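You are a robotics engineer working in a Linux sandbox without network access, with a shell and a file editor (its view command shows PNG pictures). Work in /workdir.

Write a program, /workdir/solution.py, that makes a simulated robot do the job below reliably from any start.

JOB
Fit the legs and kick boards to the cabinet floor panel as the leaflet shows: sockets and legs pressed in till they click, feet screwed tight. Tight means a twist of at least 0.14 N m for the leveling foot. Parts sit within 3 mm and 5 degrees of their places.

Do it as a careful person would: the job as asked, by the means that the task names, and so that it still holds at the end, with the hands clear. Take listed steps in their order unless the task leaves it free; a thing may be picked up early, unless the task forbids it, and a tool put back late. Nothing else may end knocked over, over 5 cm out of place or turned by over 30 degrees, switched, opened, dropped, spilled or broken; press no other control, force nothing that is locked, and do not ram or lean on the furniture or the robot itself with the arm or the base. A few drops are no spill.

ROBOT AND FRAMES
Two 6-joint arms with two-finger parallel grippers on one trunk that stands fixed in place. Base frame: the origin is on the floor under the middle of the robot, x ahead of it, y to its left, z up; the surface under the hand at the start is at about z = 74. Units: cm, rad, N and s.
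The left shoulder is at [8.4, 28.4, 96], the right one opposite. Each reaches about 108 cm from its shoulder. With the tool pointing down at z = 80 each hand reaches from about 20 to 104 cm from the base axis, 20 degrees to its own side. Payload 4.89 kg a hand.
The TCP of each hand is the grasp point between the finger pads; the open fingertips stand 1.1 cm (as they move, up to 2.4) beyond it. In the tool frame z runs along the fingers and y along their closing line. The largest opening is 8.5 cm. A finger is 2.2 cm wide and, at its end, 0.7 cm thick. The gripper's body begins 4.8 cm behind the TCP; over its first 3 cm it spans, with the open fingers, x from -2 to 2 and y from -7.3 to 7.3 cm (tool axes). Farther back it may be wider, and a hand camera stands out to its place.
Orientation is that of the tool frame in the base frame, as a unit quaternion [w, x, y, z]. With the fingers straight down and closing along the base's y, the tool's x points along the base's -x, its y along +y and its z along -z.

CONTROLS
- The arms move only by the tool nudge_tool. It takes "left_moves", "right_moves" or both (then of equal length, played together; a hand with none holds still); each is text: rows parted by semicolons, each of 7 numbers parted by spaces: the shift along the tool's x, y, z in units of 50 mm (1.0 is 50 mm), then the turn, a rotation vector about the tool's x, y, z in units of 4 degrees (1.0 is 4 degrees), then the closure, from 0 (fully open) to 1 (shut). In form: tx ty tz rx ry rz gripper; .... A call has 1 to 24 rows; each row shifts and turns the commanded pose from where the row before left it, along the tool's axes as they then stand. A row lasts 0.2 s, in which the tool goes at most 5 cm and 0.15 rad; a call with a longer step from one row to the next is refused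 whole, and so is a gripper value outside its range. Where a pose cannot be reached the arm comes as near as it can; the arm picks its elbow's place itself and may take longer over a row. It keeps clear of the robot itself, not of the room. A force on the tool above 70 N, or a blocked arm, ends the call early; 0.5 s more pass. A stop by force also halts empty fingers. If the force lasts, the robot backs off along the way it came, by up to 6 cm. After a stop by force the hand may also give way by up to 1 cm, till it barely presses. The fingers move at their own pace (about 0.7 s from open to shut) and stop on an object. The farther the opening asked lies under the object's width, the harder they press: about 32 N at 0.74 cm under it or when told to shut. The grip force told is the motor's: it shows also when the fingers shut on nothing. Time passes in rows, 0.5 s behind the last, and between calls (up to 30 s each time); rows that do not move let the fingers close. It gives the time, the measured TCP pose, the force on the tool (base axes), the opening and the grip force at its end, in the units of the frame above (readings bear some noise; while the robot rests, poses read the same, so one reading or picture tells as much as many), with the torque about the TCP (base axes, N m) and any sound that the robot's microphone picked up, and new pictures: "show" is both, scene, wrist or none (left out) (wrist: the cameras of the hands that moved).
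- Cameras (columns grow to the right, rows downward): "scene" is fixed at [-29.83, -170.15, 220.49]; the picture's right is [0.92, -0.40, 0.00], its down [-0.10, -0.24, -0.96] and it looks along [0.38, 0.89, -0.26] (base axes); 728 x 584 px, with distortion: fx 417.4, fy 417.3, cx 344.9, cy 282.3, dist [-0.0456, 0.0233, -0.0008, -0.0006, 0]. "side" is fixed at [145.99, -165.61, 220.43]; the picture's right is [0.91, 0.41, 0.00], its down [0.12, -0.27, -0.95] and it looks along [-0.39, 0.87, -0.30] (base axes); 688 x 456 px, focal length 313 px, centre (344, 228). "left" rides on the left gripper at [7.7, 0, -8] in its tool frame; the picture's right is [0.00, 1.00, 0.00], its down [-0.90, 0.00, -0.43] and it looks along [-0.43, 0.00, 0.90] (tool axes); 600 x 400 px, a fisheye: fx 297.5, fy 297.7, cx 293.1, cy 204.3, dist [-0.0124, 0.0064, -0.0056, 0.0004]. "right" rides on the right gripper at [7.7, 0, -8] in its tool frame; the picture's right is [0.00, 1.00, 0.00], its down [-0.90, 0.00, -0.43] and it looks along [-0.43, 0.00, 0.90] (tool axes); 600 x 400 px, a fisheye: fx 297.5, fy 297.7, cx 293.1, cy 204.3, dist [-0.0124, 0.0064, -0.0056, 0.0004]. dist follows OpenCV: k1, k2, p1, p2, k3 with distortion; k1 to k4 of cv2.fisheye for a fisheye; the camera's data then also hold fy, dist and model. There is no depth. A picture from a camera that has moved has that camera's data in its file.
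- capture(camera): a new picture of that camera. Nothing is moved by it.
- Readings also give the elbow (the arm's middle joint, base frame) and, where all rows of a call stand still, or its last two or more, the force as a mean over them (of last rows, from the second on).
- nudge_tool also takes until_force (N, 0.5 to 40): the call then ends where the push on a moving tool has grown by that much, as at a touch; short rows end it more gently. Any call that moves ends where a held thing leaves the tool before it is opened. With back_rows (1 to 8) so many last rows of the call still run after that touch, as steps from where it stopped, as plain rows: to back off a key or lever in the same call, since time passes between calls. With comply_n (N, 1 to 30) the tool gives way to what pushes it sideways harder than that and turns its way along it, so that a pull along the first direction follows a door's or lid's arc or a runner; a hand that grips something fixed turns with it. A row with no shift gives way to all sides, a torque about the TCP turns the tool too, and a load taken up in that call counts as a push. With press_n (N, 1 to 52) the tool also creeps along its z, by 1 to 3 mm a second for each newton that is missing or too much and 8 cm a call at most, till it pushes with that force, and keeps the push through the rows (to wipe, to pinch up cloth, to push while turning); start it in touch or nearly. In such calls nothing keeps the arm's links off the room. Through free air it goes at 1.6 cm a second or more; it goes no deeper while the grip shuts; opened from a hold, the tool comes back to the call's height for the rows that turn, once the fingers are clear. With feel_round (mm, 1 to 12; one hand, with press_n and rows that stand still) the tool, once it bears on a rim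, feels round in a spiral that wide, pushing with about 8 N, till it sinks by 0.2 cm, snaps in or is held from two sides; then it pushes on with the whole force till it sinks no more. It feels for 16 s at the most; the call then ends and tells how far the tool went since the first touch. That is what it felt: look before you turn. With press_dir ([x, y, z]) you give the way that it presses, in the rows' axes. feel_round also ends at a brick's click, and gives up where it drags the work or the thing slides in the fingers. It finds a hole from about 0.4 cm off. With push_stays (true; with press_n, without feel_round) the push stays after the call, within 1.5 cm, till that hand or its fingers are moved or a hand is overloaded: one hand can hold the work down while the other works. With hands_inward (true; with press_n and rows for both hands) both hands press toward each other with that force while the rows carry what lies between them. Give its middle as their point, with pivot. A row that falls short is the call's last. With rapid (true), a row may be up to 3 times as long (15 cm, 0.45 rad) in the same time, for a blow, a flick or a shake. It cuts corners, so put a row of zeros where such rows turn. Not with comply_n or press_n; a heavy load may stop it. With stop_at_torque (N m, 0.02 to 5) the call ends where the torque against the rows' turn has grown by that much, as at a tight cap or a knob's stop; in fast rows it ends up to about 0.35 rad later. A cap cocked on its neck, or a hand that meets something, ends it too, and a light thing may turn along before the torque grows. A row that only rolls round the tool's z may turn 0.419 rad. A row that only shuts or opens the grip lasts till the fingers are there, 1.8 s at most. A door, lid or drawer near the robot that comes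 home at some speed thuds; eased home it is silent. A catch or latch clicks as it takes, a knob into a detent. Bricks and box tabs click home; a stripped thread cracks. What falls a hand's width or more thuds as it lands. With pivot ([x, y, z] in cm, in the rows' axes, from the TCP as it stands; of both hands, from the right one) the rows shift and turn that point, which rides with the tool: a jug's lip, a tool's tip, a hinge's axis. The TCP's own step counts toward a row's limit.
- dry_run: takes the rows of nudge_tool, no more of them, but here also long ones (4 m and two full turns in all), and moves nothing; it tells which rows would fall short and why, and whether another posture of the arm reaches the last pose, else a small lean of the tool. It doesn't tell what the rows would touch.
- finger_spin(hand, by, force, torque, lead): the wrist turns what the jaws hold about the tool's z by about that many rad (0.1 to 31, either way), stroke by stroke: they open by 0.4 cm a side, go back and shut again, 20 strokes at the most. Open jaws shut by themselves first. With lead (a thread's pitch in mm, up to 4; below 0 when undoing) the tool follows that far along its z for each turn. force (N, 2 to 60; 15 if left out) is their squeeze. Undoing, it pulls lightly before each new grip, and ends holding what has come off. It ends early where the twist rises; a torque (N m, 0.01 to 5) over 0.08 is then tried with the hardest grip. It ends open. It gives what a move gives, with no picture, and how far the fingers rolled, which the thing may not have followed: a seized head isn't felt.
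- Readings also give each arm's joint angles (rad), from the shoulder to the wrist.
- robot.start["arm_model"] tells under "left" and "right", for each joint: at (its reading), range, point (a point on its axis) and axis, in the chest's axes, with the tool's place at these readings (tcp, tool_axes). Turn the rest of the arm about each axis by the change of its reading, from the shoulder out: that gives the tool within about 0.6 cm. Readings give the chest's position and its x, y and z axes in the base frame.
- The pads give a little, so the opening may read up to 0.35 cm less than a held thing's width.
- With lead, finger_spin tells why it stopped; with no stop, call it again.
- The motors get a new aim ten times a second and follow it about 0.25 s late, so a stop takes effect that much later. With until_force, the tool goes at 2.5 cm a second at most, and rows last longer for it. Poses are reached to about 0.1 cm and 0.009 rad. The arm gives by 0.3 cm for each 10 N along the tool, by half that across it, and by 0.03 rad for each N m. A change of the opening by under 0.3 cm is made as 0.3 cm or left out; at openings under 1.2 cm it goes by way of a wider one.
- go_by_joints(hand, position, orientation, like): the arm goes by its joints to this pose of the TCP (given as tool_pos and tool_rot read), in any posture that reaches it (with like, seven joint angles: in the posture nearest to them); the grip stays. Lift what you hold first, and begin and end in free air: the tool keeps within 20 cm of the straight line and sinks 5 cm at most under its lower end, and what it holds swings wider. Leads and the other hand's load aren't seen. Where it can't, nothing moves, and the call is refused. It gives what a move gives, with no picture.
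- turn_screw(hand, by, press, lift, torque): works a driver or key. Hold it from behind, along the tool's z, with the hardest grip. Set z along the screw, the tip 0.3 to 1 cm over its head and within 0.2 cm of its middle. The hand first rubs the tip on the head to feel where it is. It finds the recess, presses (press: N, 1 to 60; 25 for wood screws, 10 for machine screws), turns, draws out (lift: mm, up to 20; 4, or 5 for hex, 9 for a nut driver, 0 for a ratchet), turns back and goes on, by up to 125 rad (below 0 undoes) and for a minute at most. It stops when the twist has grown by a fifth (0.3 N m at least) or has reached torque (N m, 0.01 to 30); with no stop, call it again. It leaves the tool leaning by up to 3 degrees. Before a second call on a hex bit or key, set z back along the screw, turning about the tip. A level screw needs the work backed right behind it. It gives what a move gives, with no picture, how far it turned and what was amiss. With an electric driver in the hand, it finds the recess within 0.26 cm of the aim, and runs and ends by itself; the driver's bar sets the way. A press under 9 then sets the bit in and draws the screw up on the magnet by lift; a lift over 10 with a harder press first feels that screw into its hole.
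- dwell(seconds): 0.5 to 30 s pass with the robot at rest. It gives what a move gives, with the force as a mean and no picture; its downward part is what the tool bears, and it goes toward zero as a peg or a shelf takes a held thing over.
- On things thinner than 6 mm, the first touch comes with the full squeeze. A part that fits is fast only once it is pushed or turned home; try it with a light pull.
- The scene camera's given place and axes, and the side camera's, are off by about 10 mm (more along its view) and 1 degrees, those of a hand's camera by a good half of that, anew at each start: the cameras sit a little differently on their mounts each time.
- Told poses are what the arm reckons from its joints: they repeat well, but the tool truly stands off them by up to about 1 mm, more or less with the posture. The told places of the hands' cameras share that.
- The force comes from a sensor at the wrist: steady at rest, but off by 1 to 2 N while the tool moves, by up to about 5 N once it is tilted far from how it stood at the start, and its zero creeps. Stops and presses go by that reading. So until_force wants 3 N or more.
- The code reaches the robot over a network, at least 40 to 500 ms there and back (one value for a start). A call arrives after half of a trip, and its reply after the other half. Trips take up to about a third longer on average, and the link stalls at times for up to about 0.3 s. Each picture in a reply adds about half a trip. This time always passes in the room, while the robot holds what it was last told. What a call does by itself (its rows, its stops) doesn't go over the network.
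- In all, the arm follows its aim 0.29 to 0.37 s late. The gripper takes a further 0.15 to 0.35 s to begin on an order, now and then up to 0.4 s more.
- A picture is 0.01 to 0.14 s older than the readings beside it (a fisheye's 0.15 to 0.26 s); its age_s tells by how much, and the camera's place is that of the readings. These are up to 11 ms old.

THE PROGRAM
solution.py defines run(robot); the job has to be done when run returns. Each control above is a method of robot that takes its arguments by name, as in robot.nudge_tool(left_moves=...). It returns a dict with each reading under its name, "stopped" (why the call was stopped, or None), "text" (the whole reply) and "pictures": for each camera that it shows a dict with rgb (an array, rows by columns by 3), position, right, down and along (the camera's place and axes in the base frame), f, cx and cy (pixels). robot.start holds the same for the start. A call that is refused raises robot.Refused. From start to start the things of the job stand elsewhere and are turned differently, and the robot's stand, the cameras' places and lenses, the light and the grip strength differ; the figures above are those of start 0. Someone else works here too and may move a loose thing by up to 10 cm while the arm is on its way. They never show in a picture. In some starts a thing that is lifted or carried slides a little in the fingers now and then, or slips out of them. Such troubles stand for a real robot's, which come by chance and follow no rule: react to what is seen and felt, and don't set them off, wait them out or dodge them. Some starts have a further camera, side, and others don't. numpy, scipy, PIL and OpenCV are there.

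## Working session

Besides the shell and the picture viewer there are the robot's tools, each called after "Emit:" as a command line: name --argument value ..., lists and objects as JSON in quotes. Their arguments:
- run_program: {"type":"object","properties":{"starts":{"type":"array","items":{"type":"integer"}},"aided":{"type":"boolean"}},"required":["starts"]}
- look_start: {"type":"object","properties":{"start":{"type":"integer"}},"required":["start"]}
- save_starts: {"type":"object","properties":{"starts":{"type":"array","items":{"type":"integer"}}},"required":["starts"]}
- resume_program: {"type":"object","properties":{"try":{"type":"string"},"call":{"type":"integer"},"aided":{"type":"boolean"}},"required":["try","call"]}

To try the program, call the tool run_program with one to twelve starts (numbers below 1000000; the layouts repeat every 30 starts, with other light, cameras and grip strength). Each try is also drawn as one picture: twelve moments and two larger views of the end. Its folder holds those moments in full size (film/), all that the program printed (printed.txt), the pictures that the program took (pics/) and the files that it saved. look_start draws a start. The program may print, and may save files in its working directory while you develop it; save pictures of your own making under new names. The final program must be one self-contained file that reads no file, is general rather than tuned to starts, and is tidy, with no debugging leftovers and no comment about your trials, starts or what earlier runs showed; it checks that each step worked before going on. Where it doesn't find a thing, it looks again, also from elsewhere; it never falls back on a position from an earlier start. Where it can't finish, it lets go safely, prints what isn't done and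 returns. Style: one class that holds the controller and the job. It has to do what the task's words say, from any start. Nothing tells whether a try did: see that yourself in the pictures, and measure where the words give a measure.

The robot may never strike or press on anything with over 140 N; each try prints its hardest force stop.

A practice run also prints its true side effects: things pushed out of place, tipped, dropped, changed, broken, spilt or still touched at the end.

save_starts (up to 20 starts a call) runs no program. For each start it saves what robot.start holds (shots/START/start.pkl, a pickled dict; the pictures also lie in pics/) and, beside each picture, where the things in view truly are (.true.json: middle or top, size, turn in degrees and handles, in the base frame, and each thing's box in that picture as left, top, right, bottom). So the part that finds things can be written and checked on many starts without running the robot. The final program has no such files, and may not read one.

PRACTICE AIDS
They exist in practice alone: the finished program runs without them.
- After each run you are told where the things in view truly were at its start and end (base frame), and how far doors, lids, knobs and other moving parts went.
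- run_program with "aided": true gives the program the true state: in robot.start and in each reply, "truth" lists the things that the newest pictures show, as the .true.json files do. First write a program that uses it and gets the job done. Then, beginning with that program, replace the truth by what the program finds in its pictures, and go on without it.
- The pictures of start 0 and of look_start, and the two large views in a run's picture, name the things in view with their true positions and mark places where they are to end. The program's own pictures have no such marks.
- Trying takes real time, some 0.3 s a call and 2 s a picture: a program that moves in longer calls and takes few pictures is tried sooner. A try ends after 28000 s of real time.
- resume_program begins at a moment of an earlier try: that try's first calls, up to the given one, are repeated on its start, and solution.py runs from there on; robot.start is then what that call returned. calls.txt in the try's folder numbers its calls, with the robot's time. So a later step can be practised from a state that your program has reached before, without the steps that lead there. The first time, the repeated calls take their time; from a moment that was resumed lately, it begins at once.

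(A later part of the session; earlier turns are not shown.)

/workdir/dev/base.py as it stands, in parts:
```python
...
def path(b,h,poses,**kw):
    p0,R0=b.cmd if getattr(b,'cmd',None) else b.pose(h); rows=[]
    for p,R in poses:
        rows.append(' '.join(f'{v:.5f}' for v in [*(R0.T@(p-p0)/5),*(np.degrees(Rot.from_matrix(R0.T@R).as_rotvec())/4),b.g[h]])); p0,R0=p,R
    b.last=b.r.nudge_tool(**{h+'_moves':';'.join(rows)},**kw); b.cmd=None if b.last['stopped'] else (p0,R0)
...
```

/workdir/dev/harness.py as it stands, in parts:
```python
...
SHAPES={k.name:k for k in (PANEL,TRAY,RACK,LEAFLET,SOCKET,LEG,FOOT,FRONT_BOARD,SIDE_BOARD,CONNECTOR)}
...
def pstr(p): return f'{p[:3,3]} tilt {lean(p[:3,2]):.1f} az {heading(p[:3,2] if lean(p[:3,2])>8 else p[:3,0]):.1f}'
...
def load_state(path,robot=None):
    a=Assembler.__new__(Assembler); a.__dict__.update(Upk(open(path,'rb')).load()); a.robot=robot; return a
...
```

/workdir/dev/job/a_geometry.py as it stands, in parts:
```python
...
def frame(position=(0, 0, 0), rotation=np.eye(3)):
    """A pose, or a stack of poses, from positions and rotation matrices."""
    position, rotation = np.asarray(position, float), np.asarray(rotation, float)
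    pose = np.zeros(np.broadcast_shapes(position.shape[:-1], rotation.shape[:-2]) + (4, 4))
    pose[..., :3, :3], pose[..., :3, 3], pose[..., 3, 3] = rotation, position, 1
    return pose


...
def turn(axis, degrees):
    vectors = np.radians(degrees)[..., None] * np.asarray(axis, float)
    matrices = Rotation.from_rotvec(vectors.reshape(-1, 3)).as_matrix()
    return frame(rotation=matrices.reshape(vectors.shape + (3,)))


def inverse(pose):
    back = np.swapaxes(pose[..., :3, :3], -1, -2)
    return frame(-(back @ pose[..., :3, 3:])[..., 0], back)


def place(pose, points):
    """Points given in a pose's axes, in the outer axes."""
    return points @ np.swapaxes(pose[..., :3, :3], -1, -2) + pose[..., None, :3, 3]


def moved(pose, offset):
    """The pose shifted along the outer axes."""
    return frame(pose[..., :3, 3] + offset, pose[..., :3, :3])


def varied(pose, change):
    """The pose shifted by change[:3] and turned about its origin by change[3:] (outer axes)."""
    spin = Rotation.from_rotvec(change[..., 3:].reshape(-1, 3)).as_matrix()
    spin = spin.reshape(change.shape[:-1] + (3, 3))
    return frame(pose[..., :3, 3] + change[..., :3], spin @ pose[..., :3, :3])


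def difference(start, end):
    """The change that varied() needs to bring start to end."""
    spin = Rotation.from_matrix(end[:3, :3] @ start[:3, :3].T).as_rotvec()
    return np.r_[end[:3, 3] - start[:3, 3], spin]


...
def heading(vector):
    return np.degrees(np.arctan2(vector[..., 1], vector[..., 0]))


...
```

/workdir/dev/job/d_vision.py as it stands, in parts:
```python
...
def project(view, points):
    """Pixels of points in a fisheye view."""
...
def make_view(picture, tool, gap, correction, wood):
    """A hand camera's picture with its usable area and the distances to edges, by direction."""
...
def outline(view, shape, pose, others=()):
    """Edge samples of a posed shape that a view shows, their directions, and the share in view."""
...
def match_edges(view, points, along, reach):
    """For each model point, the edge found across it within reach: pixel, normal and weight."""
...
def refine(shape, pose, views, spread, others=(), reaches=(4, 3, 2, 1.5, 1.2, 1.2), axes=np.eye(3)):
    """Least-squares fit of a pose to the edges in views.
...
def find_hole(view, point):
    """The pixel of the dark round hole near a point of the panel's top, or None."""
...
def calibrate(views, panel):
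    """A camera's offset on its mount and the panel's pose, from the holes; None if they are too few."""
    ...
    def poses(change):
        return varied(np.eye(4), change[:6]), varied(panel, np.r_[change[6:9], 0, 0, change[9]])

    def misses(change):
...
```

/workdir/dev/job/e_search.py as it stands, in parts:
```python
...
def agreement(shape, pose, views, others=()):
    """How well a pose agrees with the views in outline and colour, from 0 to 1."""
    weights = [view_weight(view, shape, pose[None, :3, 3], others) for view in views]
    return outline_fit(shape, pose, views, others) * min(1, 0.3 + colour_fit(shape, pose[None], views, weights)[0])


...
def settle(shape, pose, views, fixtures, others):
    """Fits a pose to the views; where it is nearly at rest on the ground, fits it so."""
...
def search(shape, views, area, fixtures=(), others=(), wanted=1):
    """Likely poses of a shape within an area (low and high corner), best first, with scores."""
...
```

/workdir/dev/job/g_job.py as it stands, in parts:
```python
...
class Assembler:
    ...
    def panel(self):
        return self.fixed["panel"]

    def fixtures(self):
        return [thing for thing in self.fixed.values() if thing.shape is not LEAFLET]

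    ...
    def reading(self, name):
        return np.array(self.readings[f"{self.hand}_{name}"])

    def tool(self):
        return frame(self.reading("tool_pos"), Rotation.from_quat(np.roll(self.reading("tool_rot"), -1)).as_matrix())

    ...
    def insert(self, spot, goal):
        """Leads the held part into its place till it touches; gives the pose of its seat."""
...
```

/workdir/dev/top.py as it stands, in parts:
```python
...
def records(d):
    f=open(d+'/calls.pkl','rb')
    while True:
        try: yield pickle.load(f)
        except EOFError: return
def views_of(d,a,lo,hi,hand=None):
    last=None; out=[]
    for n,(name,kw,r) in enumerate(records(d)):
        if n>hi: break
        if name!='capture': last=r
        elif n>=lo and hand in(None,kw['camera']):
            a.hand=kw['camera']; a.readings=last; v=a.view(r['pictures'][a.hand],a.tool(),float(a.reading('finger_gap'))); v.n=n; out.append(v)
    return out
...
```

View /workdir/view/a.png

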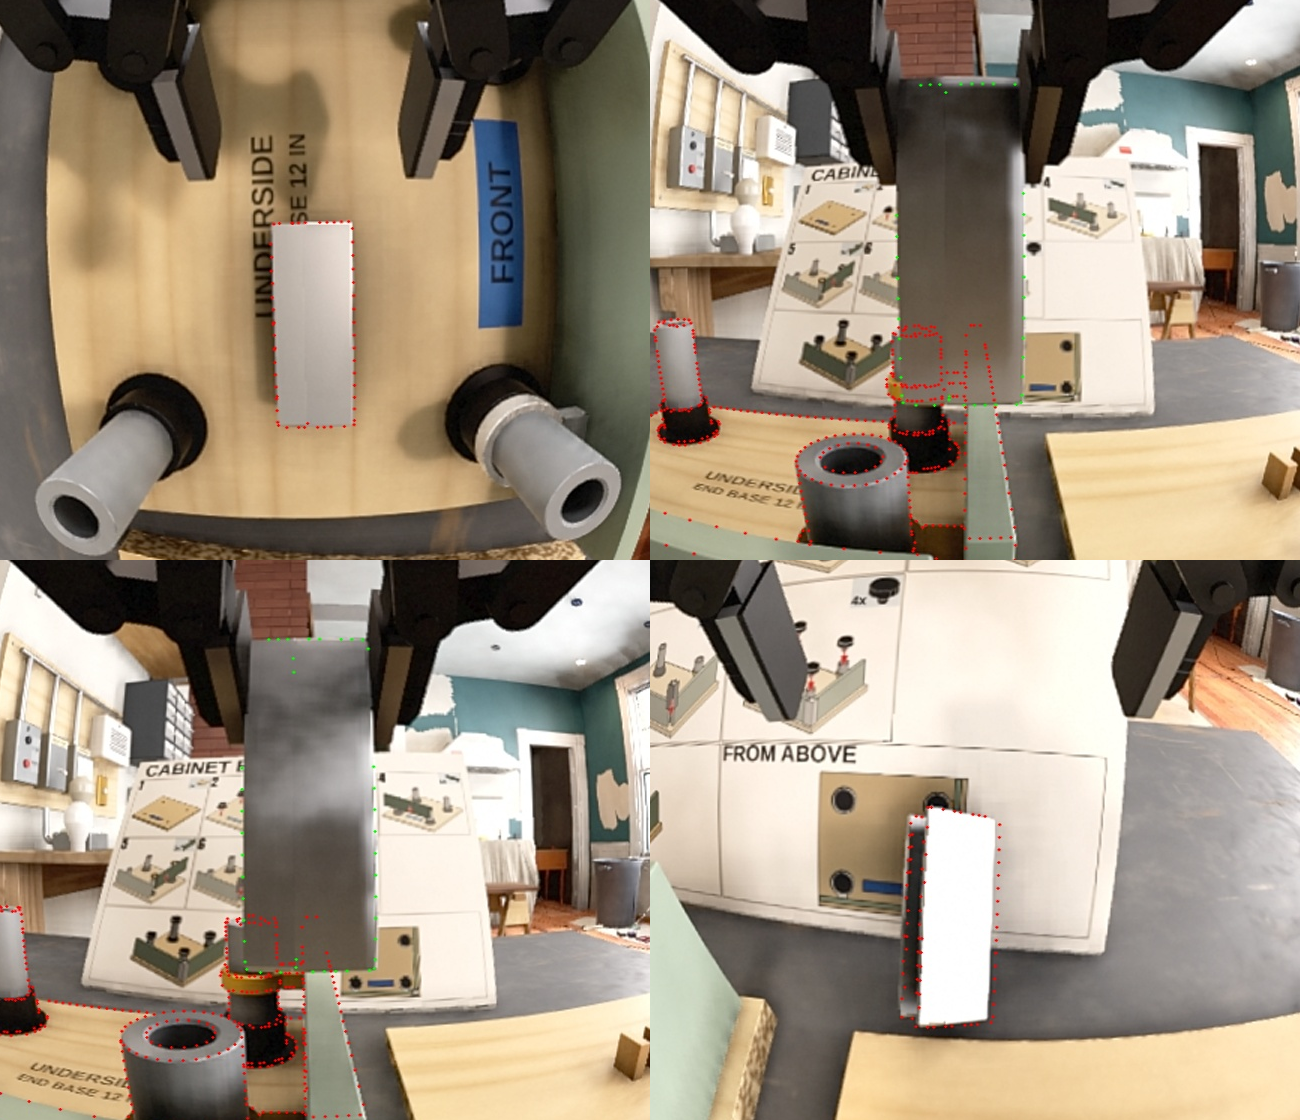

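```bash
cd /workdir && grep -h -A12 -i '"name": "[a-z ]*connector' shots/3/pics/*right.true.json shots/0/pics/*scene.true.json | tr -d ' \n' | cut -c1-500; echo; cat > dev/t25.py <<'E'
import sys; sys.path.insert(0,'/workdir/dev')
from top import *
def sizes(V,shape,pose):
    pose=refine(shape,pose,V,[.3,.3,.002,.02,.02,3]); R={}
    for v in V:
        P,A,_=outline(v,shape,pose); 
        if len(P)<6: continue
        f,nn,w=match_edges(v,P,A,2.5); L=place(inverse(pose),P); al=A@pose[:3,:3]
        for p,l,a_,ff,n_,ww in zip(P,L,al,f,nn,w):
            if ww<.5: continue
            ax=np.abs(a_).argmax(); miss=(ff-project(v,p[None])[0])@n_
            sl=np.array([(project(v,(p+.02*pose[:3,i])[None])[0]-project(v,p[None])[0])@n_/.02 for i in range(3)])
            key=(v.n,'xyz'[ax],*np.round(np.delete(l,ax),2).tolist()); R.setdefault(key,[]).append((miss,*sl))
    for k,r in sorted(R.items()):
        if len(r)>2: r=np.median(r,0); i=np.abs(r[1:]).argmax(); print('  ',k,f'px {r[0]:.2f}','slope',r[1:],f'=> d{"xyz"[i]} {r[0]/r[1+i]:.3f}')
d='runs/016_start48'; a=load_state(d+'/st_0446_connector.pkl'); t=[t for t in a.loose if t.shape is CONNECTOR][0]
V=views_of(d,a,463,472)
for rest in (2,):
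    p=frame([83.8,-4.8,75.85])@turn(Z,-90.5)@CONNECTOR.rests[rest]
    c=[settle(CONNECTOR,moved(p,np.array([dx,0,0])),V,a.fixtures(),[]) for dx in (-1,0,1)]; p=max(c,key=lambda p:agreement(CONNECTOR,p,V))
    print(pstr(p),agreement(CONNECTOR,p,V),a.panel.pose[2,3]); sizes(V,CONNECTOR,p)
E
python3 dev/t25.py
```

```text
{"time_s":0.0,"things":[{"name":"cabinetfloorpanel","centre":[83.3,-7.9,74.9],"size":[30.0,28.0,1.8],"yaw":-93.0,"tilt":0,"foot_top_z":[74.0,75.8],"box":[230,215,422,345]},{"name":"frontkickboard","centre":[82.0,-39.4,79.3],"size":[26.9,6.4,8.2],"yaw":0.0,"tilt":0,"foot_top_z":[75.2,83.4],"box":[93,219,157,326]},{"name":"sidekickboard","centre":[82.3,-48.2,79.3],"size":[24.9,6.4,8.2],"yaw":0.0,"tilt":0,"foot_top_z":[75.2,83.4],"box":[58,224,129,339]},{"name":"cornerconnector","centre":[102.6,-28

[84.93 -4.85 76.8 ] tilt 89.7 az -90.7 0.2814213702988132 74.96847647248795
   (464, 'x', -0.95, 4.08) px 0.17 slope [  0.   -17.47   4.89] => dy -0.010
   (464, 'y', -0.95, 4.08) px 0.55 slope [  7.47  -0.01 -14.95] => dz -0.037
   (464, 'y', -0.66, 4.08) px 0.57 slope [  7.71  -0.01 -15.13] => dz -0.038
   (464, 'y', 0.66, 4.08) px -0.59 slope [  8.86  -0.01 -15.92] => dz 0.037
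   (464, 'y', 0.95, 4.08) px 0.09 slope [  9.13  -0.01 -16.07] => dz -0.005
   (464, 'z', 0.66, 2.15) px 2.23 slope [ 0.99 15.77  0.  ] => dy 0.142
   (464, 'z', 0.95, 2.15) px 1.33 slope [ 1.05 16.43  0.  ] => dy 0.081
   (464, 'z', 2.15, -0.95) px 1.60 slope [-2.97 17.07 -0.  ] => dy 0.094
   (464, 'z', 2.15, -0.66) px -3.34 slope [-2.57 16.98 -0.  ] => dy -0.197
   (467, 'x', -0.95, -4.08) px 1.35 slope [-0.   17.34  6.5 ] => dy 0.078
   (467, 'y', -0.95, -4.08) px -0.75 slope [ -6.82   0.01 -14.95] => dz 0.050
   (467, 'y', 0.66, -4.08) px 3.69 slope [ -8.1    0.01 -16.  ] => dz -0.231
   (467, 'y', 0.95, -4.08) px 1.33 slope [ -8.32   0.01 -16.1 ] => dz -0.083
   (467, 'z', 0.66, 2.15) px -0.52 slope [ 0.33 16.01 -0.  ] => dy -0.033
   (467, 'z', 0.95, 2.15) px -0.63 slope [ 0.35 16.65 -0.  ] => dy -0.038
   (467, 'z', 2.15, -0.95) px -0.17 slope [-3.55 16.78 -0.  ] => dy -0.010
   (467, 'z', 2.15, -0.66) px -4.62 slope [-3.08 16.23 -0.  ] => dy -0.285
   (469, 'y', 0.66, 4.08) px -1.52 slope [ -0.46  -0.   -16.32] => dz 0.093
   (469, 'y', 0.95, -4.08) px 5.39 slope [  5.99   0.01 -14.01] => dz -0.385
   (469, 'y', 0.95, 4.08) px -1.08 slope [ -0.47  -0.   -16.61] => dz 0.065
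   (469, 'z', 0.66, 2.15) px 0.91 slope [ 1.53 15.9   0.  ] => dy 0.057
   (469, 'z', 0.95, 2.15) px 0.30 slope [ 1.58 16.14  0.  ] => dy 0.018
   (469, 'z', 2.15, -0.95) px -0.13 slope [-1.42 17.48 -0.  ] => dy -0.008
   (469, 'z', 2.15, -0.66) px -5.24 slope [-1.11 17.35 -0.  ] => dy -0.302
```

```bash
cd /workdir && python3 - <<'E'
s=open('dev/t25.py').read()
s=s[:s.index("for rest in")]+'''print(pstr(t.pose),t.pose[:3,:3].round(2).tolist())
p=settle(CONNECTOR,t.pose,V,a.fixtures(),[]); print(pstr(p),agreement(CONNECTOR,p,V)); sizes(V,CONNECTOR,p)
'''
open('dev/t25.py','w').write(s)
E
python3 dev/t25.py; grep -ho '"name": *"corner connector"[^}]*' shots/*/pics/*scene.true.json | sed 's/"box.*//' | cut -c28-200 | sort | head -30 | awk 'NR%3==0'
```

```text
[83.96 -4.95 78.  ] tilt 89.8 az -90.0 [[-0.0, 1.0, -0.0], [-0.0, -0.0, -1.0], [-1.0, -0.0, 0.0]]
[83.83 -4.92 77.94] tilt 90.0 az -90.0 0.579277585376041
   (464, 'x', 0.95, 4.08) px 1.69 slope [ -0.   -17.75  -2.66] => dy -0.095
   (464, 'y', -0.95, -4.08) px -2.10 slope [11.32  0.    9.11] => dx -0.185
   (464, 'y', -0.95, 4.08) px -3.41 slope [10.24  0.01 16.86] => dz -0.202
   (464, 'y', -0.66, 4.08) px 0.67 slope [ 9.86  0.01 16.61] => dz 0.041
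   (464, 'y', 0.66, 4.08) px -1.93 slope [ 8.53  0.01 15.81] => dz -0.122
   (464, 'y', 0.95, 4.08) px -3.96 slope [ 8.3   0.01 15.69] => dz -0.252
   (464, 'z', -0.95, -0.95) px 1.44 slope [ -0.99 -17.4    0.  ] => dy -0.083
   (464, 'z', -0.95, 2.15) px 2.04 slope [  3.13 -17.    -0.  ] => dy -0.120
   (467, 'x', -0.95, -4.08) px 0.02 slope [-0.   17.95  0.51] => dy 0.001
   (467, 'x', -0.95, 4.08) px 0.08 slope [ 0.   13.82  0.19] => dy 0.005
   (467, 'y', -0.95, -4.08) px 0.57 slope [-9.61 -0.01 16.86] => dz 0.034
   (467, 'y', -0.95, 4.08) px 0.12 slope [-11.07  -0.     9.32] => dx -0.011
   (467, 'y', 0.66, -4.08) px -1.66 slope [-8.   -0.01 15.75] => dz -0.105
   (467, 'y', 0.95, -4.08) px -0.59 slope [-7.8  -0.01 15.64] => dz -0.038
   (467, 'z', -0.95, -0.95) px -0.38 slope [ -0.28 -17.47  -0.  ] => dy 0.022
   (467, 'z', -0.95, 2.15) px 0.24 slope [  3.6  -16.51  -0.  ] => dy -0.014
   (469, 'y', -0.95, -4.08) px -0.00 slope [ 6.6  -0.01 14.71] => dz -0.000
   (469, 'y', -0.95, 4.08) px 0.13 slope [-0.66  0.   17.7 ] => dz 0.007
   (469, 'y', -0.66, 4.08) px -0.30 slope [-0.64  0.   17.4 ] => dz -0.017
   (469, 'z', -0.95, -0.95) px -0.92 slope [ -1.63 -17.26   0.  ] => dy 0.053
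   (469, 'z', -0.95, 2.15) px 0.31 slope [  1.54 -17.04  -0.  ] => dy -0.018
   (469, 'z', -0.66, 2.15) px -0.03 slope [  1.51 -17.03  -0.  ] => dy 0.002
 "centre": [105.8, -43.4, 75.3], "size": [3.1, 3.1, 8.2], "yaw": -101.0, "tilt": 90, "foot_top_z": [73.2, 77.5]
 "centre": [89.3, -28.0, 79.3], "size": [3.1, 3.1, 8.2], "yaw": 55.0, "tilt": 0, "foot_top_z": [75.2, 83.4]
 "centre": [89.6, -33.0, 79.3], "size": [3.1, 3.1, 8.2], "yaw": -95.0, "tilt": 0, "foot_top_z": [75.2, 83.4], 
 "centre": [90.3, -30.0, 79.3], "size": [3.1, 3.1, 8.2], "yaw": -90.0, "tilt": 0, "foot_top_z": [75.2, 83.4], 
 "centre": [91.3, -33.9, 79.3], "size": [3.1, 3.1, 8.2], "yaw": -80.0, "tilt": 0, "foot_top_z": [75.2, 83.4], 
 "centre": [92.3, -33.2, 79.3], "size": [3.1, 3.1, 8.2], "yaw": 34.0, "tilt": 0, "foot_top_z": [75.2, 83.4], 
 "centre": [95.7, -29.8, 75.5], "size": [3.1, 3.1, 8.2], "yaw": 162.0, "tilt": 90, "foot_top_z": [74.0, 77.0], 
 "centre": [97.5, -32.0, 75.5], "size": [3.1, 3.1, 8.2], "yaw": -80.0, "tilt": 90, "foot_top_z": [74.0, 77.0], 
 "centre": [99.1, -36.0, 75.5], "size": [3.1, 3.1, 8.2], "yaw": 95.0, "tilt": 90, "foot_top_z": [74.0, 77.0], 
 "centre": [99.6, -41.1, 75.3], "size": [3.1, 3.1, 8.2], "yaw": -87.0, "tilt": 90, "foot_top_z": [73.2, 77.5], 
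```

```bash
cd /workdir && cat > dev/t26.py <<'E'
import re,glob,sys
for d in sorted(sum((glob.glob(p) for p in sys.argv[2:]),[])):
    plan=None; out=[]; n=0; rows=[]
    for l in open(d+'/log.txt'):
        m=re.search(r'plan (\w+) ([a-z ]+) \[.*final (\w+).*lean (\d+)->(\d+)',l)
        if m: plan=m.groups(); first=True
        m=re.search(r'held d.*truth d \[(.*?)\]',l)
        if m and plan and plan[2]=='True' and first: first=False; rows.append([plan[1],plan[0][0],plan[4],' '.join(m.group(1).split()),0])
        if 'enter False' in l and rows: rows[-1][4]+=1
    print(d[5:],'; '.join(f'{r[0][:3]} {r[1]}{r[2]} [{r[3]}] x{r[4]}' for r in rows if re.search(sys.argv[1],r[0]) and (r[0]=='connector' or int(r[2])>=50 or r[4]>1)))
E
python3 dev/t26.py . 'runs/01[456]_*'; grep -h 'cal ' runs/016_start48/log.txt | cut -c1-200
```

```text
014_start0 leg r60 [-0.02 0.13 -0.04] x0; con r0 [0.06 0.18 -0.] x0
014_start22 con r60 [0.11 -0.01 -0.02] x0
015_start31 leg r50 [-0.06 -0.06 0.11] x7; con r0 [-0.05 0.25 -0.21] x3
015_start39 leg r60 [0.05 -0.08 0.17] x0; con r0 [0.22 -0.1 -0.11] x0
015_start41 leg r50 [0.11 0.16 0.17] x0; leg r70 [0.04 0.12 0.06] x0; con r0 [-0. 0.18 -0.1] x3
015_start43 leg r70 [-0.08 -0.05 0.08] x1; con r0 [-0.07 -0.05 -0.04] x0
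016_start33 
016_start35 leg l50 [0.02 -0.1 0.12] x0; leg l50 [-0.01 -0.16 0.06] x7; leg r70 [-0.06 -0.02 0.01] x7; con r0 [0.08 -0. -0.05] x0
016_start37 leg r50 [0.02 0.05 0.15] x0; leg r50 [-0.06 -0.06 0.09] x0; leg r60 [0.12 -0.05 0.08] x0; con r0 [0.06 0.01 0.03] x0
016_start42 leg r60 [0.07 -0.01 0.13] x0; leg r60 [-5.31 1.39 -2.14] x0; leg r60 [-0.07 -0.01 0.15] x5
016_start45 leg r60 [-0.09 0.05 -0.09] x1; con r10 [-0.02 0.03 -0.15] x0
016_start48 leg r50 [-0.07 0.24 0.23] x0; con r70 [0.27 0.21 0.26] x18; con r60 [0.43 0.14 0.12] x9
016_start56 leg r50 [0.05 -0.05 0.03] x0; leg r60 [-0.03 -0.04 -0.01] x3
016_start58 leg r60 [0.09 -0.15 0.12] x2; leg r60 [0.15 -0.27 0.08] x0; leg r50 [0.21 -0.19 0.08] x0
[   9   21.6     6] cal right 3 [ 0.16 -0.47  0.4 ] [ 0.24 -0.06  0.51] [229.8  193.05 132.16] [83.81 -8.87 74.9 ] tilt 0.6 az -0.3
[  26   93.1    56] cal left 3 [ 0.07 -0.71 -1.21] [-0.11 -0.3   0.05] [212.44 179.36 131.67] [83.72 -8.92 74.9 ] tilt 0.6 az -0.2
```

```bash
cd /workdir && grep -H ' cal ' runs/01[456]_*/log.txt | sed 's/runs.0\(1.\)_start/\1 /; s/.log.txt:[^]]*\]//; s/\[2[0-9][0-9]\.[^]]*\]//' | cut -c1-150
```

```text
14 0 cal right 3 [-0.65  0.08  0.83] [ 0.2  -0.23  0.09]  [81.21 -9.83 74.9 ] tilt 0.6 az -1.6
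14 0 cal left 3 [ 0.19  0.08 -0.23] [ 0.18 -0.23 -0.05]  [81.23 -9.94 74.89] tilt 0.6 az -1.7
14 22 cal right 3 [-0.28 -0.02 -0.89] [ 0.39 -0.11 -0.02]  [79.52 -8.53 74.89] tilt 0.4 az -0.2
14 22 cal left 3 [ 0.05 -0.15 -0.11] [-0.56 -0.12 -0.33]  [79.6  -8.64 74.88] tilt 0.4 az -0.4
15 31 cal right 3 [-0.29 -0.89  0.12] [ 0.18  0.1  -0.01]  [78.73 -8.78 74.9 ] tilt 0.3 az -0.0
15 31 cal left 3 [-0.24 -0.24  0.43] [-0.3   0.16 -0.29]  [78.66 -8.89 74.9 ] tilt 0.3 az -0.1
15 39 cal right 3 [-0.29  0.39 -0.54] [-0.14 -0.17  0.78] [176.95 148.78  94.96] [78.78 -3.92 74.9 ] tilt 0.6 az -0.1
15 39 cal left 3 [ 0.24 -0.35 -0.14] [-0.62  0.15 -0.75] [189.43 163.65 109.5 ] [78.95 -3.81 74.9 ] tilt 0.6 az 0.3
15 41 cal right 3 [-0.04  0.3  -0.36] [-0.12  0.37 -0.03]  [78.31 -6.97 74.9 ] tilt 0.4 az -83.4
15 41 cal left 3 [0.17 0.37 0.32] [ 0.25  0.11 -0.13]  [78.31 -6.98 74.91] tilt 0.4 az -83.4
15 43 cal right 3 [ 0.66  0.46 -0.28] [-0.09  0.24 -0.29]  [83.52 -9.13 74.9 ] tilt 0.2 az -1.2
15 43 cal left 3 [-0.3   0.49 -0.26] [ 0.58  0.23 -0.1 ]  [83.51 -9.19 74.91] tilt 0.2 az -1.4
16 33 cal right 3 [0.09 0.5  0.44] [-0.25  0.48 -0.02]  [83.29 -7.97 74.9 ] tilt 0.1 az -3.3
16 33 cal left 3 [0.05 0.16 1.06] [-0.35  0.47 -0.43]  [83.24 -7.94 74.9 ] tilt 0.1 az -3.2
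16 35 cal right 3 [0.17 0.07 0.51] [-0.23  0.07  0.19]  [83.31  1.96 74.91] tilt 0.2 az 1.3
16 35 cal left 3 [ 0.05 -0.    0.42] [-0.17 -0.38 -0.63]  [83.31  1.86 74.9 ] tilt 0.2 az 1.5
16 37 cal right 3 [-0.17  0.19  0.49] [-0.4   0.2   0.03]  [79.68 -8.41 74.91] tilt 0.7 az 1.1
16 37 cal left 3 [-0.58  0.26  0.08] [-0.16  0.07  0.12]  [79.58 -8.43 74.9 ] tilt 0.7 az 1.1
16 42 cal right 3 [ 0.83 -0.06  0.16] [ 0.2  -0.27  0.61]  [78.74 -8.8  74.89] tilt 0.2 az -0.2
16 42 cal left 3 [-0.27  0.28 -1.29] [-0.09  0.29 -0.25]  [78.8  -8.88 74.9 ] tilt 0.2 az 0.0
16 45 cal right 3 [0.72 0.06 1.07] [-0.1  -0.32 -0.52]  [ 88.61 -13.76  74.89] tilt 0.8 az 0.2
16 45 cal left 3 [ 0.5  -0.44 -0.38] [-0.56 -0.07 -0.47]  [ 88.78 -13.72  74.89] tilt 0.8 az 0.2
16 48 cal right 3 [ 0.16 -0.47  0.4 ] [ 0.24 -0.06  0.51]  [83.81 -8.87 74.9 ] tilt 0.6 az -0.3
16 48 cal left 3 [ 0.07 -0.71 -1.21] [-0.11 -0.3   0.05]  [83.72 -8.92 74.9 ] tilt 0.6 az -0.2
16 56 cal right 3 [-0.08 -0.11 -0.47] [-0.23  0.34 -0.73]  [80.33 -8.96 74.91] tilt 0.2 az 0.1
16 56 cal left 3 [ 0.12 -0.13  0.4 ] [-0.17  0.16  0.37]  [80.29 -8.93 74.91] tilt 0.2 az -0.1
16 58 cal right 3 [-0.57  0.18  0.41] [-0.61  1.15 -0.08] [178.85 144.5   89.14] [77.4   2.32 74.9 ] tilt 0.1 az -90.1
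16 58 cal left 3 [0.32 0.19 0.14] [-0.82  0.43  0.17] [179.15 150.29  95.78] [77.28  2.45 74.9 ] tilt 0.1 az -89.8
```

```bash
cd /workdir && python3 - <<'E'
p='dev/job/d_vision.py'; s=open(p).read()
s=s.replace('''        return varied(np.eye(4), change[:6]), varied(panel, np.r_[change[6:9], 0, 0, change[9]])
''','''        level = frame(panel[:3, 3] + change[6:9]) @ turn(Z, heading(panel[:3, 0]) + np.degrees(change[9]))
        return varied(np.eye(4), change[:6]), level
''')
open(p,'w').write(s)
E
cat > dev/t27.py <<'E'
import sys,re; sys.path.insert(0,'/workdir/dev')
from top import *
KEY={'leg':'cabinet leg','connector':'connector','socket':'socket','foot':'foot'}
def load(d):
    f=sorted(glob.glob(d+'/st_*'))[0]; a=load_state(f); L=open(d+'/log.txt').read().splitlines()
    caln={l.split('cal ')[1].split()[0]:int(l[1:5]) for l in L if ' cal ' in l}
    aims=[]; plan=None
    for l in L:
        m=re.search(r'plan (\w+) ([a-z ]+) \[.*final (\w+).*lean (\d+)->(\d+)',l)
        if m: plan=m.groups(); first=True
        if 'held d' in l and plan[2]=='True' and first and plan[1] in('leg','connector'): first=False; aims.append((int(l[1:5]),plan))
    return a,caln,aims
def evaluate(d,cals):
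    a,caln,aims=load(d); R={}; last=None; caps={}; seen=None
    for n,(name,kw,r) in enumerate(records(d)):
        if name!='capture': last=r
        else: caps[n]=(kw['camera'],r['pictures'][kw['camera']],last,r['truth'])
    def view(n,corr):
        a.hand,pic,a.readings,_=caps[n]; return make_view(pic,a.tool(),float(a.reading('finger_gap')),corr,a.cameras[a.hand].wood)
    C={h:[a.cameras[h].correction]+[c(lambda lo,hi:[view(n,np.eye(4)) for n in caps if lo<=n<=hi and caps[n][0]==h],caln[h],a) for c in cals] for h in SIDE}
    print(d[5:],*[f'{h[0]} '+' '.join(str(np.r_[difference(np.eye(4),c)[:3],np.degrees(difference(np.eye(4),c)[3:])]) for c in C[h][1:]) for h in SIDE],sep='\n   ')
    for n,plan in aims:
        sh=SHAPES[plan[1]]; out=[]; E=[]
        for corr in C[plan[0]]:
            v=view(n,corr); tool=a.tool()
            t=min([t for t in caps[n][3] if KEY[sh.name] in t['name']],key=lambda t:np.linalg.norm(t['centre']-tool[:3,3]),default=None)
            if t is None or t['tilt']>6: break
            off=np.array([.6,.6,0])*(sh is CONNECTOR)
            P=frame(t['centre'])@turn(Z,heading(a.panel.pose[:3,0]))@frame(-off)
            p=refine(sh,P,[v],[.5,.5,.5,2,4,2],axes=tool[:3,:3]); e=place(p,off[None])[0]-t['centre']; E.append(e@v.camera[:3,:3])
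        else:
            ALL.append((sh.name,int(plan[4]),E))
            if int(plan[4])>=50 or sh is CONNECTOR: print('      ',plan[1],plan[0],plan[4],*E)
ALL=[]
def cal_level(V,n,a): return calibrate(V(n-5,n),a.panel.pose)[0]
if __name__=='__main__':
    for d in sys.argv[1:]: evaluate(d,[cal_level])
    for nm in('leg','connector'):
        E=np.array([e for k,l,e in ALL if k==nm]); print(nm,len(E),'mean',E.mean(0).tolist().__repr__() and E.mean(0),'sd',E.std(0))
E
python3 dev/t27.py runs/016_start{35,37,45,48,58} runs/015_start{31,39,41} runs/014*
```

```text
016_start35
   l [ 0.07 -0.08  0.41 -0.3  -0.44 -0.59]
   r [ 0.23  0.08  0.5  -0.21 -0.04  0.15]
       leg left 50 [-0.    0.14  0.07] [0.01 0.09 0.06]
       leg left 50 [0.07 0.11 0.2 ] [0.08 0.06 0.19]
       leg right 70 [-0.04  0.02 -0.05] [ 0.    0.03 -0.05]
       connector right 0 [-0.01  0.03  0.03] [0.02 0.05 0.06]
016_start37
   l [-0.59  0.12  0.05 -0.41  0.06  0.18]
   r [-0.06  0.08  0.45 -0.61  0.02 -0.11]
       leg right 50 [-0.05  0.14 -0.09] [ 0.04  0.08 -0.09]
       leg right 50 [ 0.05  0.07 -0.07] [ 0.12  0.01 -0.09]
       leg right 60 [0.01 0.09 0.13] [0.09 0.02 0.08]
       connector right 0 [ 0.    0.05 -0.04] [ 0.08 -0.01 -0.07]
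016_start45
   l [ 0.51 -0.45 -0.38 -0.57 -0.08 -0.46]
   r [ 0.79  0.38  1.14  0.46 -0.5  -0.4 ]
       leg right 60 [ 0.02 -0.09 -0.09] [ 0.05  0.11 -0.  ]
       connector right 10 [ 0.03 -0.06  0.13] [ 0.04  0.06 -0.08]
016_start48
   l [-0.07 -0.48 -1.18  0.26 -0.04  0.08]
   r [-0.01 -0.73  0.36 -0.21  0.28  0.52]
       leg right 50 [ 0.05  0.12 -0.12] [-0.07  0.03 -0.02]
       connector right 70 [ 0.05  0.05 -0.32] [0.02 0.07 0.16]
       connector right 60 [0.14 0.06 0.2 ] [0.06 0.06 0.1 ]
016_start58
   l [ 0.31  0.21  0.14 -0.79  0.45  0.18]
   r [-0.58  0.15  0.4  -0.67  1.17 -0.09]
       leg right 60 [-0.13  0.06 -0.  ] [0.03 0.11 0.11]
       leg right 60 [-0.07  0.04  0.22] [-0.07  0.03  0.22]
       leg right 50 [-0.22  0.11  0.11] [-0.22  0.09  0.11]
015_start31
   l [-0.23 -0.17  0.44 -0.17  0.16 -0.35]
   r [-0.36 -0.86  0.13  0.23  0.21  0.06]
       leg right 50 [ 0.03  0.07 -0.09] [-0.02  0.09 -0.07]
       connector right 0 [0.02 0.07 0.09] [0.   0.09 0.12]
015_start39
   l [ 0.06 -0.3  -0.15 -0.56  0.45 -0.64]
   r [-0.34  0.11 -0.59 -0.62 -0.03  0.7 ]
       leg right 60 [-0.07  0.07 -0.08] [-0.09  0.   -0.01]
015_start41
   l [ 0.08  0.29  0.29  0.11  0.23 -0.02]
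   r [ 0.03  0.21 -0.39 -0.29  0.27 -0.09]
       leg right 50 [0.   0.21 0.06] [0.05 0.17 0.08]
       leg right 70 [-0.12 -0.03 -0.02] [-0.07 -0.08 -0.08]
       connector right 0 [-0.01  0.11  0.14] [0.04 0.06 0.11]
014_start0
   l [ 0.25  0.14 -0.2   0.3  -0.3  -0.18]
   r [-0.7   0.24  0.87  0.49 -0.18  0.18]
       leg right 60 [ 0.09 -0.04 -0.08] [ 0.07  0.07 -0.03]
       connector right 0 [ 0.04 -0.15 -0.09] [ 0.01 -0.06 -0.01]
014_start22
   l [-0.02 -0.   -0.08 -0.3   0.04 -0.35]
   r [-0.41 -0.1  -0.89  0.25  0.11  0.07]
leg 39 mean [[ 0.01  0.07 -0.02]
 [ 0.01  0.06 -0.01]] sd [[0.1  0.08 0.11]
 [0.08 0.05 0.09]]
connector 8 mean [[0.03 0.02 0.02]
 [0.03 0.04 0.05]] sd [[0.04 0.08 0.16]
 [0.02 0.05 0.09]]
```

```bash
cd /workdir && python3 - <<'E'
s=open('dev/t27.py').read()
s=s.replace("if __name__","""def cal_all(V,n,a):
    c,p=calibrate(V(n-5,n),a.panel.pose); W=[Record(**{**vars(v),'camera':v.told@c}) for v in V(n-7,n+10)]
    print('   holes',[sum(find_hole(v,q) is not None for q in place(p,HOLES)) for v in W],end='')
    r=calibrate(W,p); print(r is not None); return r[0] if r else c
if __name__""").replace("[cal_level]","[cal_level,cal_all]")
open('dev/t27.py','w').write(s)
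E
python3 dev/t27.py runs/016_start{35,37,45,48,58} runs/015_start{31,39,41} runs/014* | grep -vE '^   [lr] ' | tail -62 | cut -c1-130
```

```text
016_start35
       leg left 50 [-0.    0.14  0.07] [0.01 0.09 0.06] [0.02 0.1  0.06]
       leg left 50 [0.07 0.11 0.2 ] [0.08 0.06 0.19] [0.1  0.07 0.2 ]
       leg right 70 [-0.04  0.02 -0.05] [ 0.    0.03 -0.05] [ 0.02  0.02 -0.04]
       connector right 0 [-0.01  0.03  0.03] [0.02 0.05 0.06] [0.03 0.05 0.08]
   holes [4, 4, 2, 3, 2, 2, 0, 0]True
   holes [4, 4, 4, 2, 3, 2, 2, 0, 1]True
016_start37
       leg right 50 [-0.05  0.14 -0.09] [ 0.04  0.08 -0.09] [ 0.02  0.07 -0.08]
       leg right 50 [ 0.05  0.07 -0.07] [ 0.12  0.01 -0.09] [ 0.11  0.   -0.08]
       leg right 60 [0.01 0.09 0.13] [0.09 0.02 0.08] [0.08 0.02 0.09]
       connector right 0 [ 0.    0.05 -0.04] [ 0.08 -0.01 -0.07] [ 0.07 -0.01 -0.08]
   holes [4, 4, 3, 3, 1, 2, 0, 1]True
   holes [2, 4, 4, 2, 3, 2, 2, 0, 0]True
016_start45
       leg right 60 [ 0.02 -0.09 -0.09] [ 0.05  0.11 -0.  ] [0.09 0.1  0.  ]
       connector right 10 [ 0.03 -0.06  0.13] [ 0.04  0.06 -0.08] [ 0.07  0.04 -0.08]
   holes [4, 4, 2, 3, 2, 2, 0, 0]True
   holes [4, 4, 4, 2, 3, 2, 2, 0, 1]True
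016_start48
       leg right 50 [ 0.05  0.12 -0.12] [-0.07  0.03 -0.02] [-0.08  0.03  0.  ]
       connector right 70 [ 0.05  0.05 -0.32] [0.02 0.07 0.16] [0.03 0.07 0.23]
       connector right 60 [0.14 0.06 0.2 ] [0.06 0.06 0.1 ] [0.01 0.06 0.12]
   holes [4, 4, 2, 3, 2, 2, 0, 0]True
   holes [4, 4, 4, 2, 3, 2, 1, 0, 1]True
016_start58
       leg right 60 [-0.13  0.06 -0.  ] [0.03 0.11 0.11] [-0.12  0.07  0.  ]
       leg right 60 [-0.07  0.04  0.22] [-0.07  0.03  0.22] [-0.05  0.04  0.21]
       leg right 50 [-0.22  0.11  0.11] [-0.22  0.09  0.11] [-0.22  0.11  0.09]
   holes [4, 4, 2, 3, 2, 2, 0, 1]True
   holes [4, 4, 4, 2, 3, 3, 2, 0, 1]True
015_start31
       leg right 50 [ 0.03  0.07 -0.09] [-0.02  0.09 -0.07] [ 0.    0.09 -0.06]
       connector right 0 [0.02 0.07 0.09] [0.   0.09 0.12] [0.01 0.09 0.14]
   holes [4, 4, 2, 3, 2, 2, 0, 1]True
   holes [4, 4, 4, 2, 3, 2, 2, 0, 1]True
015_start39
       leg right 60 [-0.07  0.07 -0.08] [-0.09  0.   -0.01] [-0.08  0.07  0.01]
   holes [4, 4, 2, 3, 2, 2, 0, 0]True
   holes [4, 4, 4, 2, 3, 2, 1, 0, 1]True
015_start41
       leg right 50 [0.   0.21 0.06] [0.05 0.17 0.08] [0.07 0.15 0.08]
       leg right 70 [-0.12 -0.03 -0.02] [-0.07 -0.08 -0.08] [-0.05 -0.1  -0.08]
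       connector right 0 [-0.01  0.11  0.14] [0.04 0.06 0.11] [0.06 0.03 0.12]
   holes [4, 4, 2, 3, 2, 2, 0, 1]True
   holes [4, 4, 4, 2, 3, 2, 2, 0, 0]True
014_start0
       leg right 60 [ 0.09 -0.04 -0.08] [ 0.07  0.07 -0.03] [ 0.08  0.05 -0.03]
       connector right 0 [ 0.04 -0.15 -0.09] [ 0.01 -0.06 -0.01] [ 0.02 -0.07 -0.02]
   holes [4, 4, 2, 3, 2, 2, 0, 1]True
   holes [4, 4, 4, 2, 3, 3, 2, 0, 1]True
014_start22
leg 39 mean [[ 0.01  0.07 -0.02]
 [ 0.01  0.06 -0.01]
 [ 0.01  0.06 -0.02]] sd [[0.1  0.08 0.11]
 [0.08 0.05 0.09]
 [0.08 0.05 0.1 ]]
connector 8 mean [[0.03 0.02 0.02]
 [0.03 0.04 0.05]
 [0.04 0.03 0.06]] sd [[0.04 0.08 0.16]
 [0.02 0.05 0.09]
 [0.02 0.05 0.1 ]]
```

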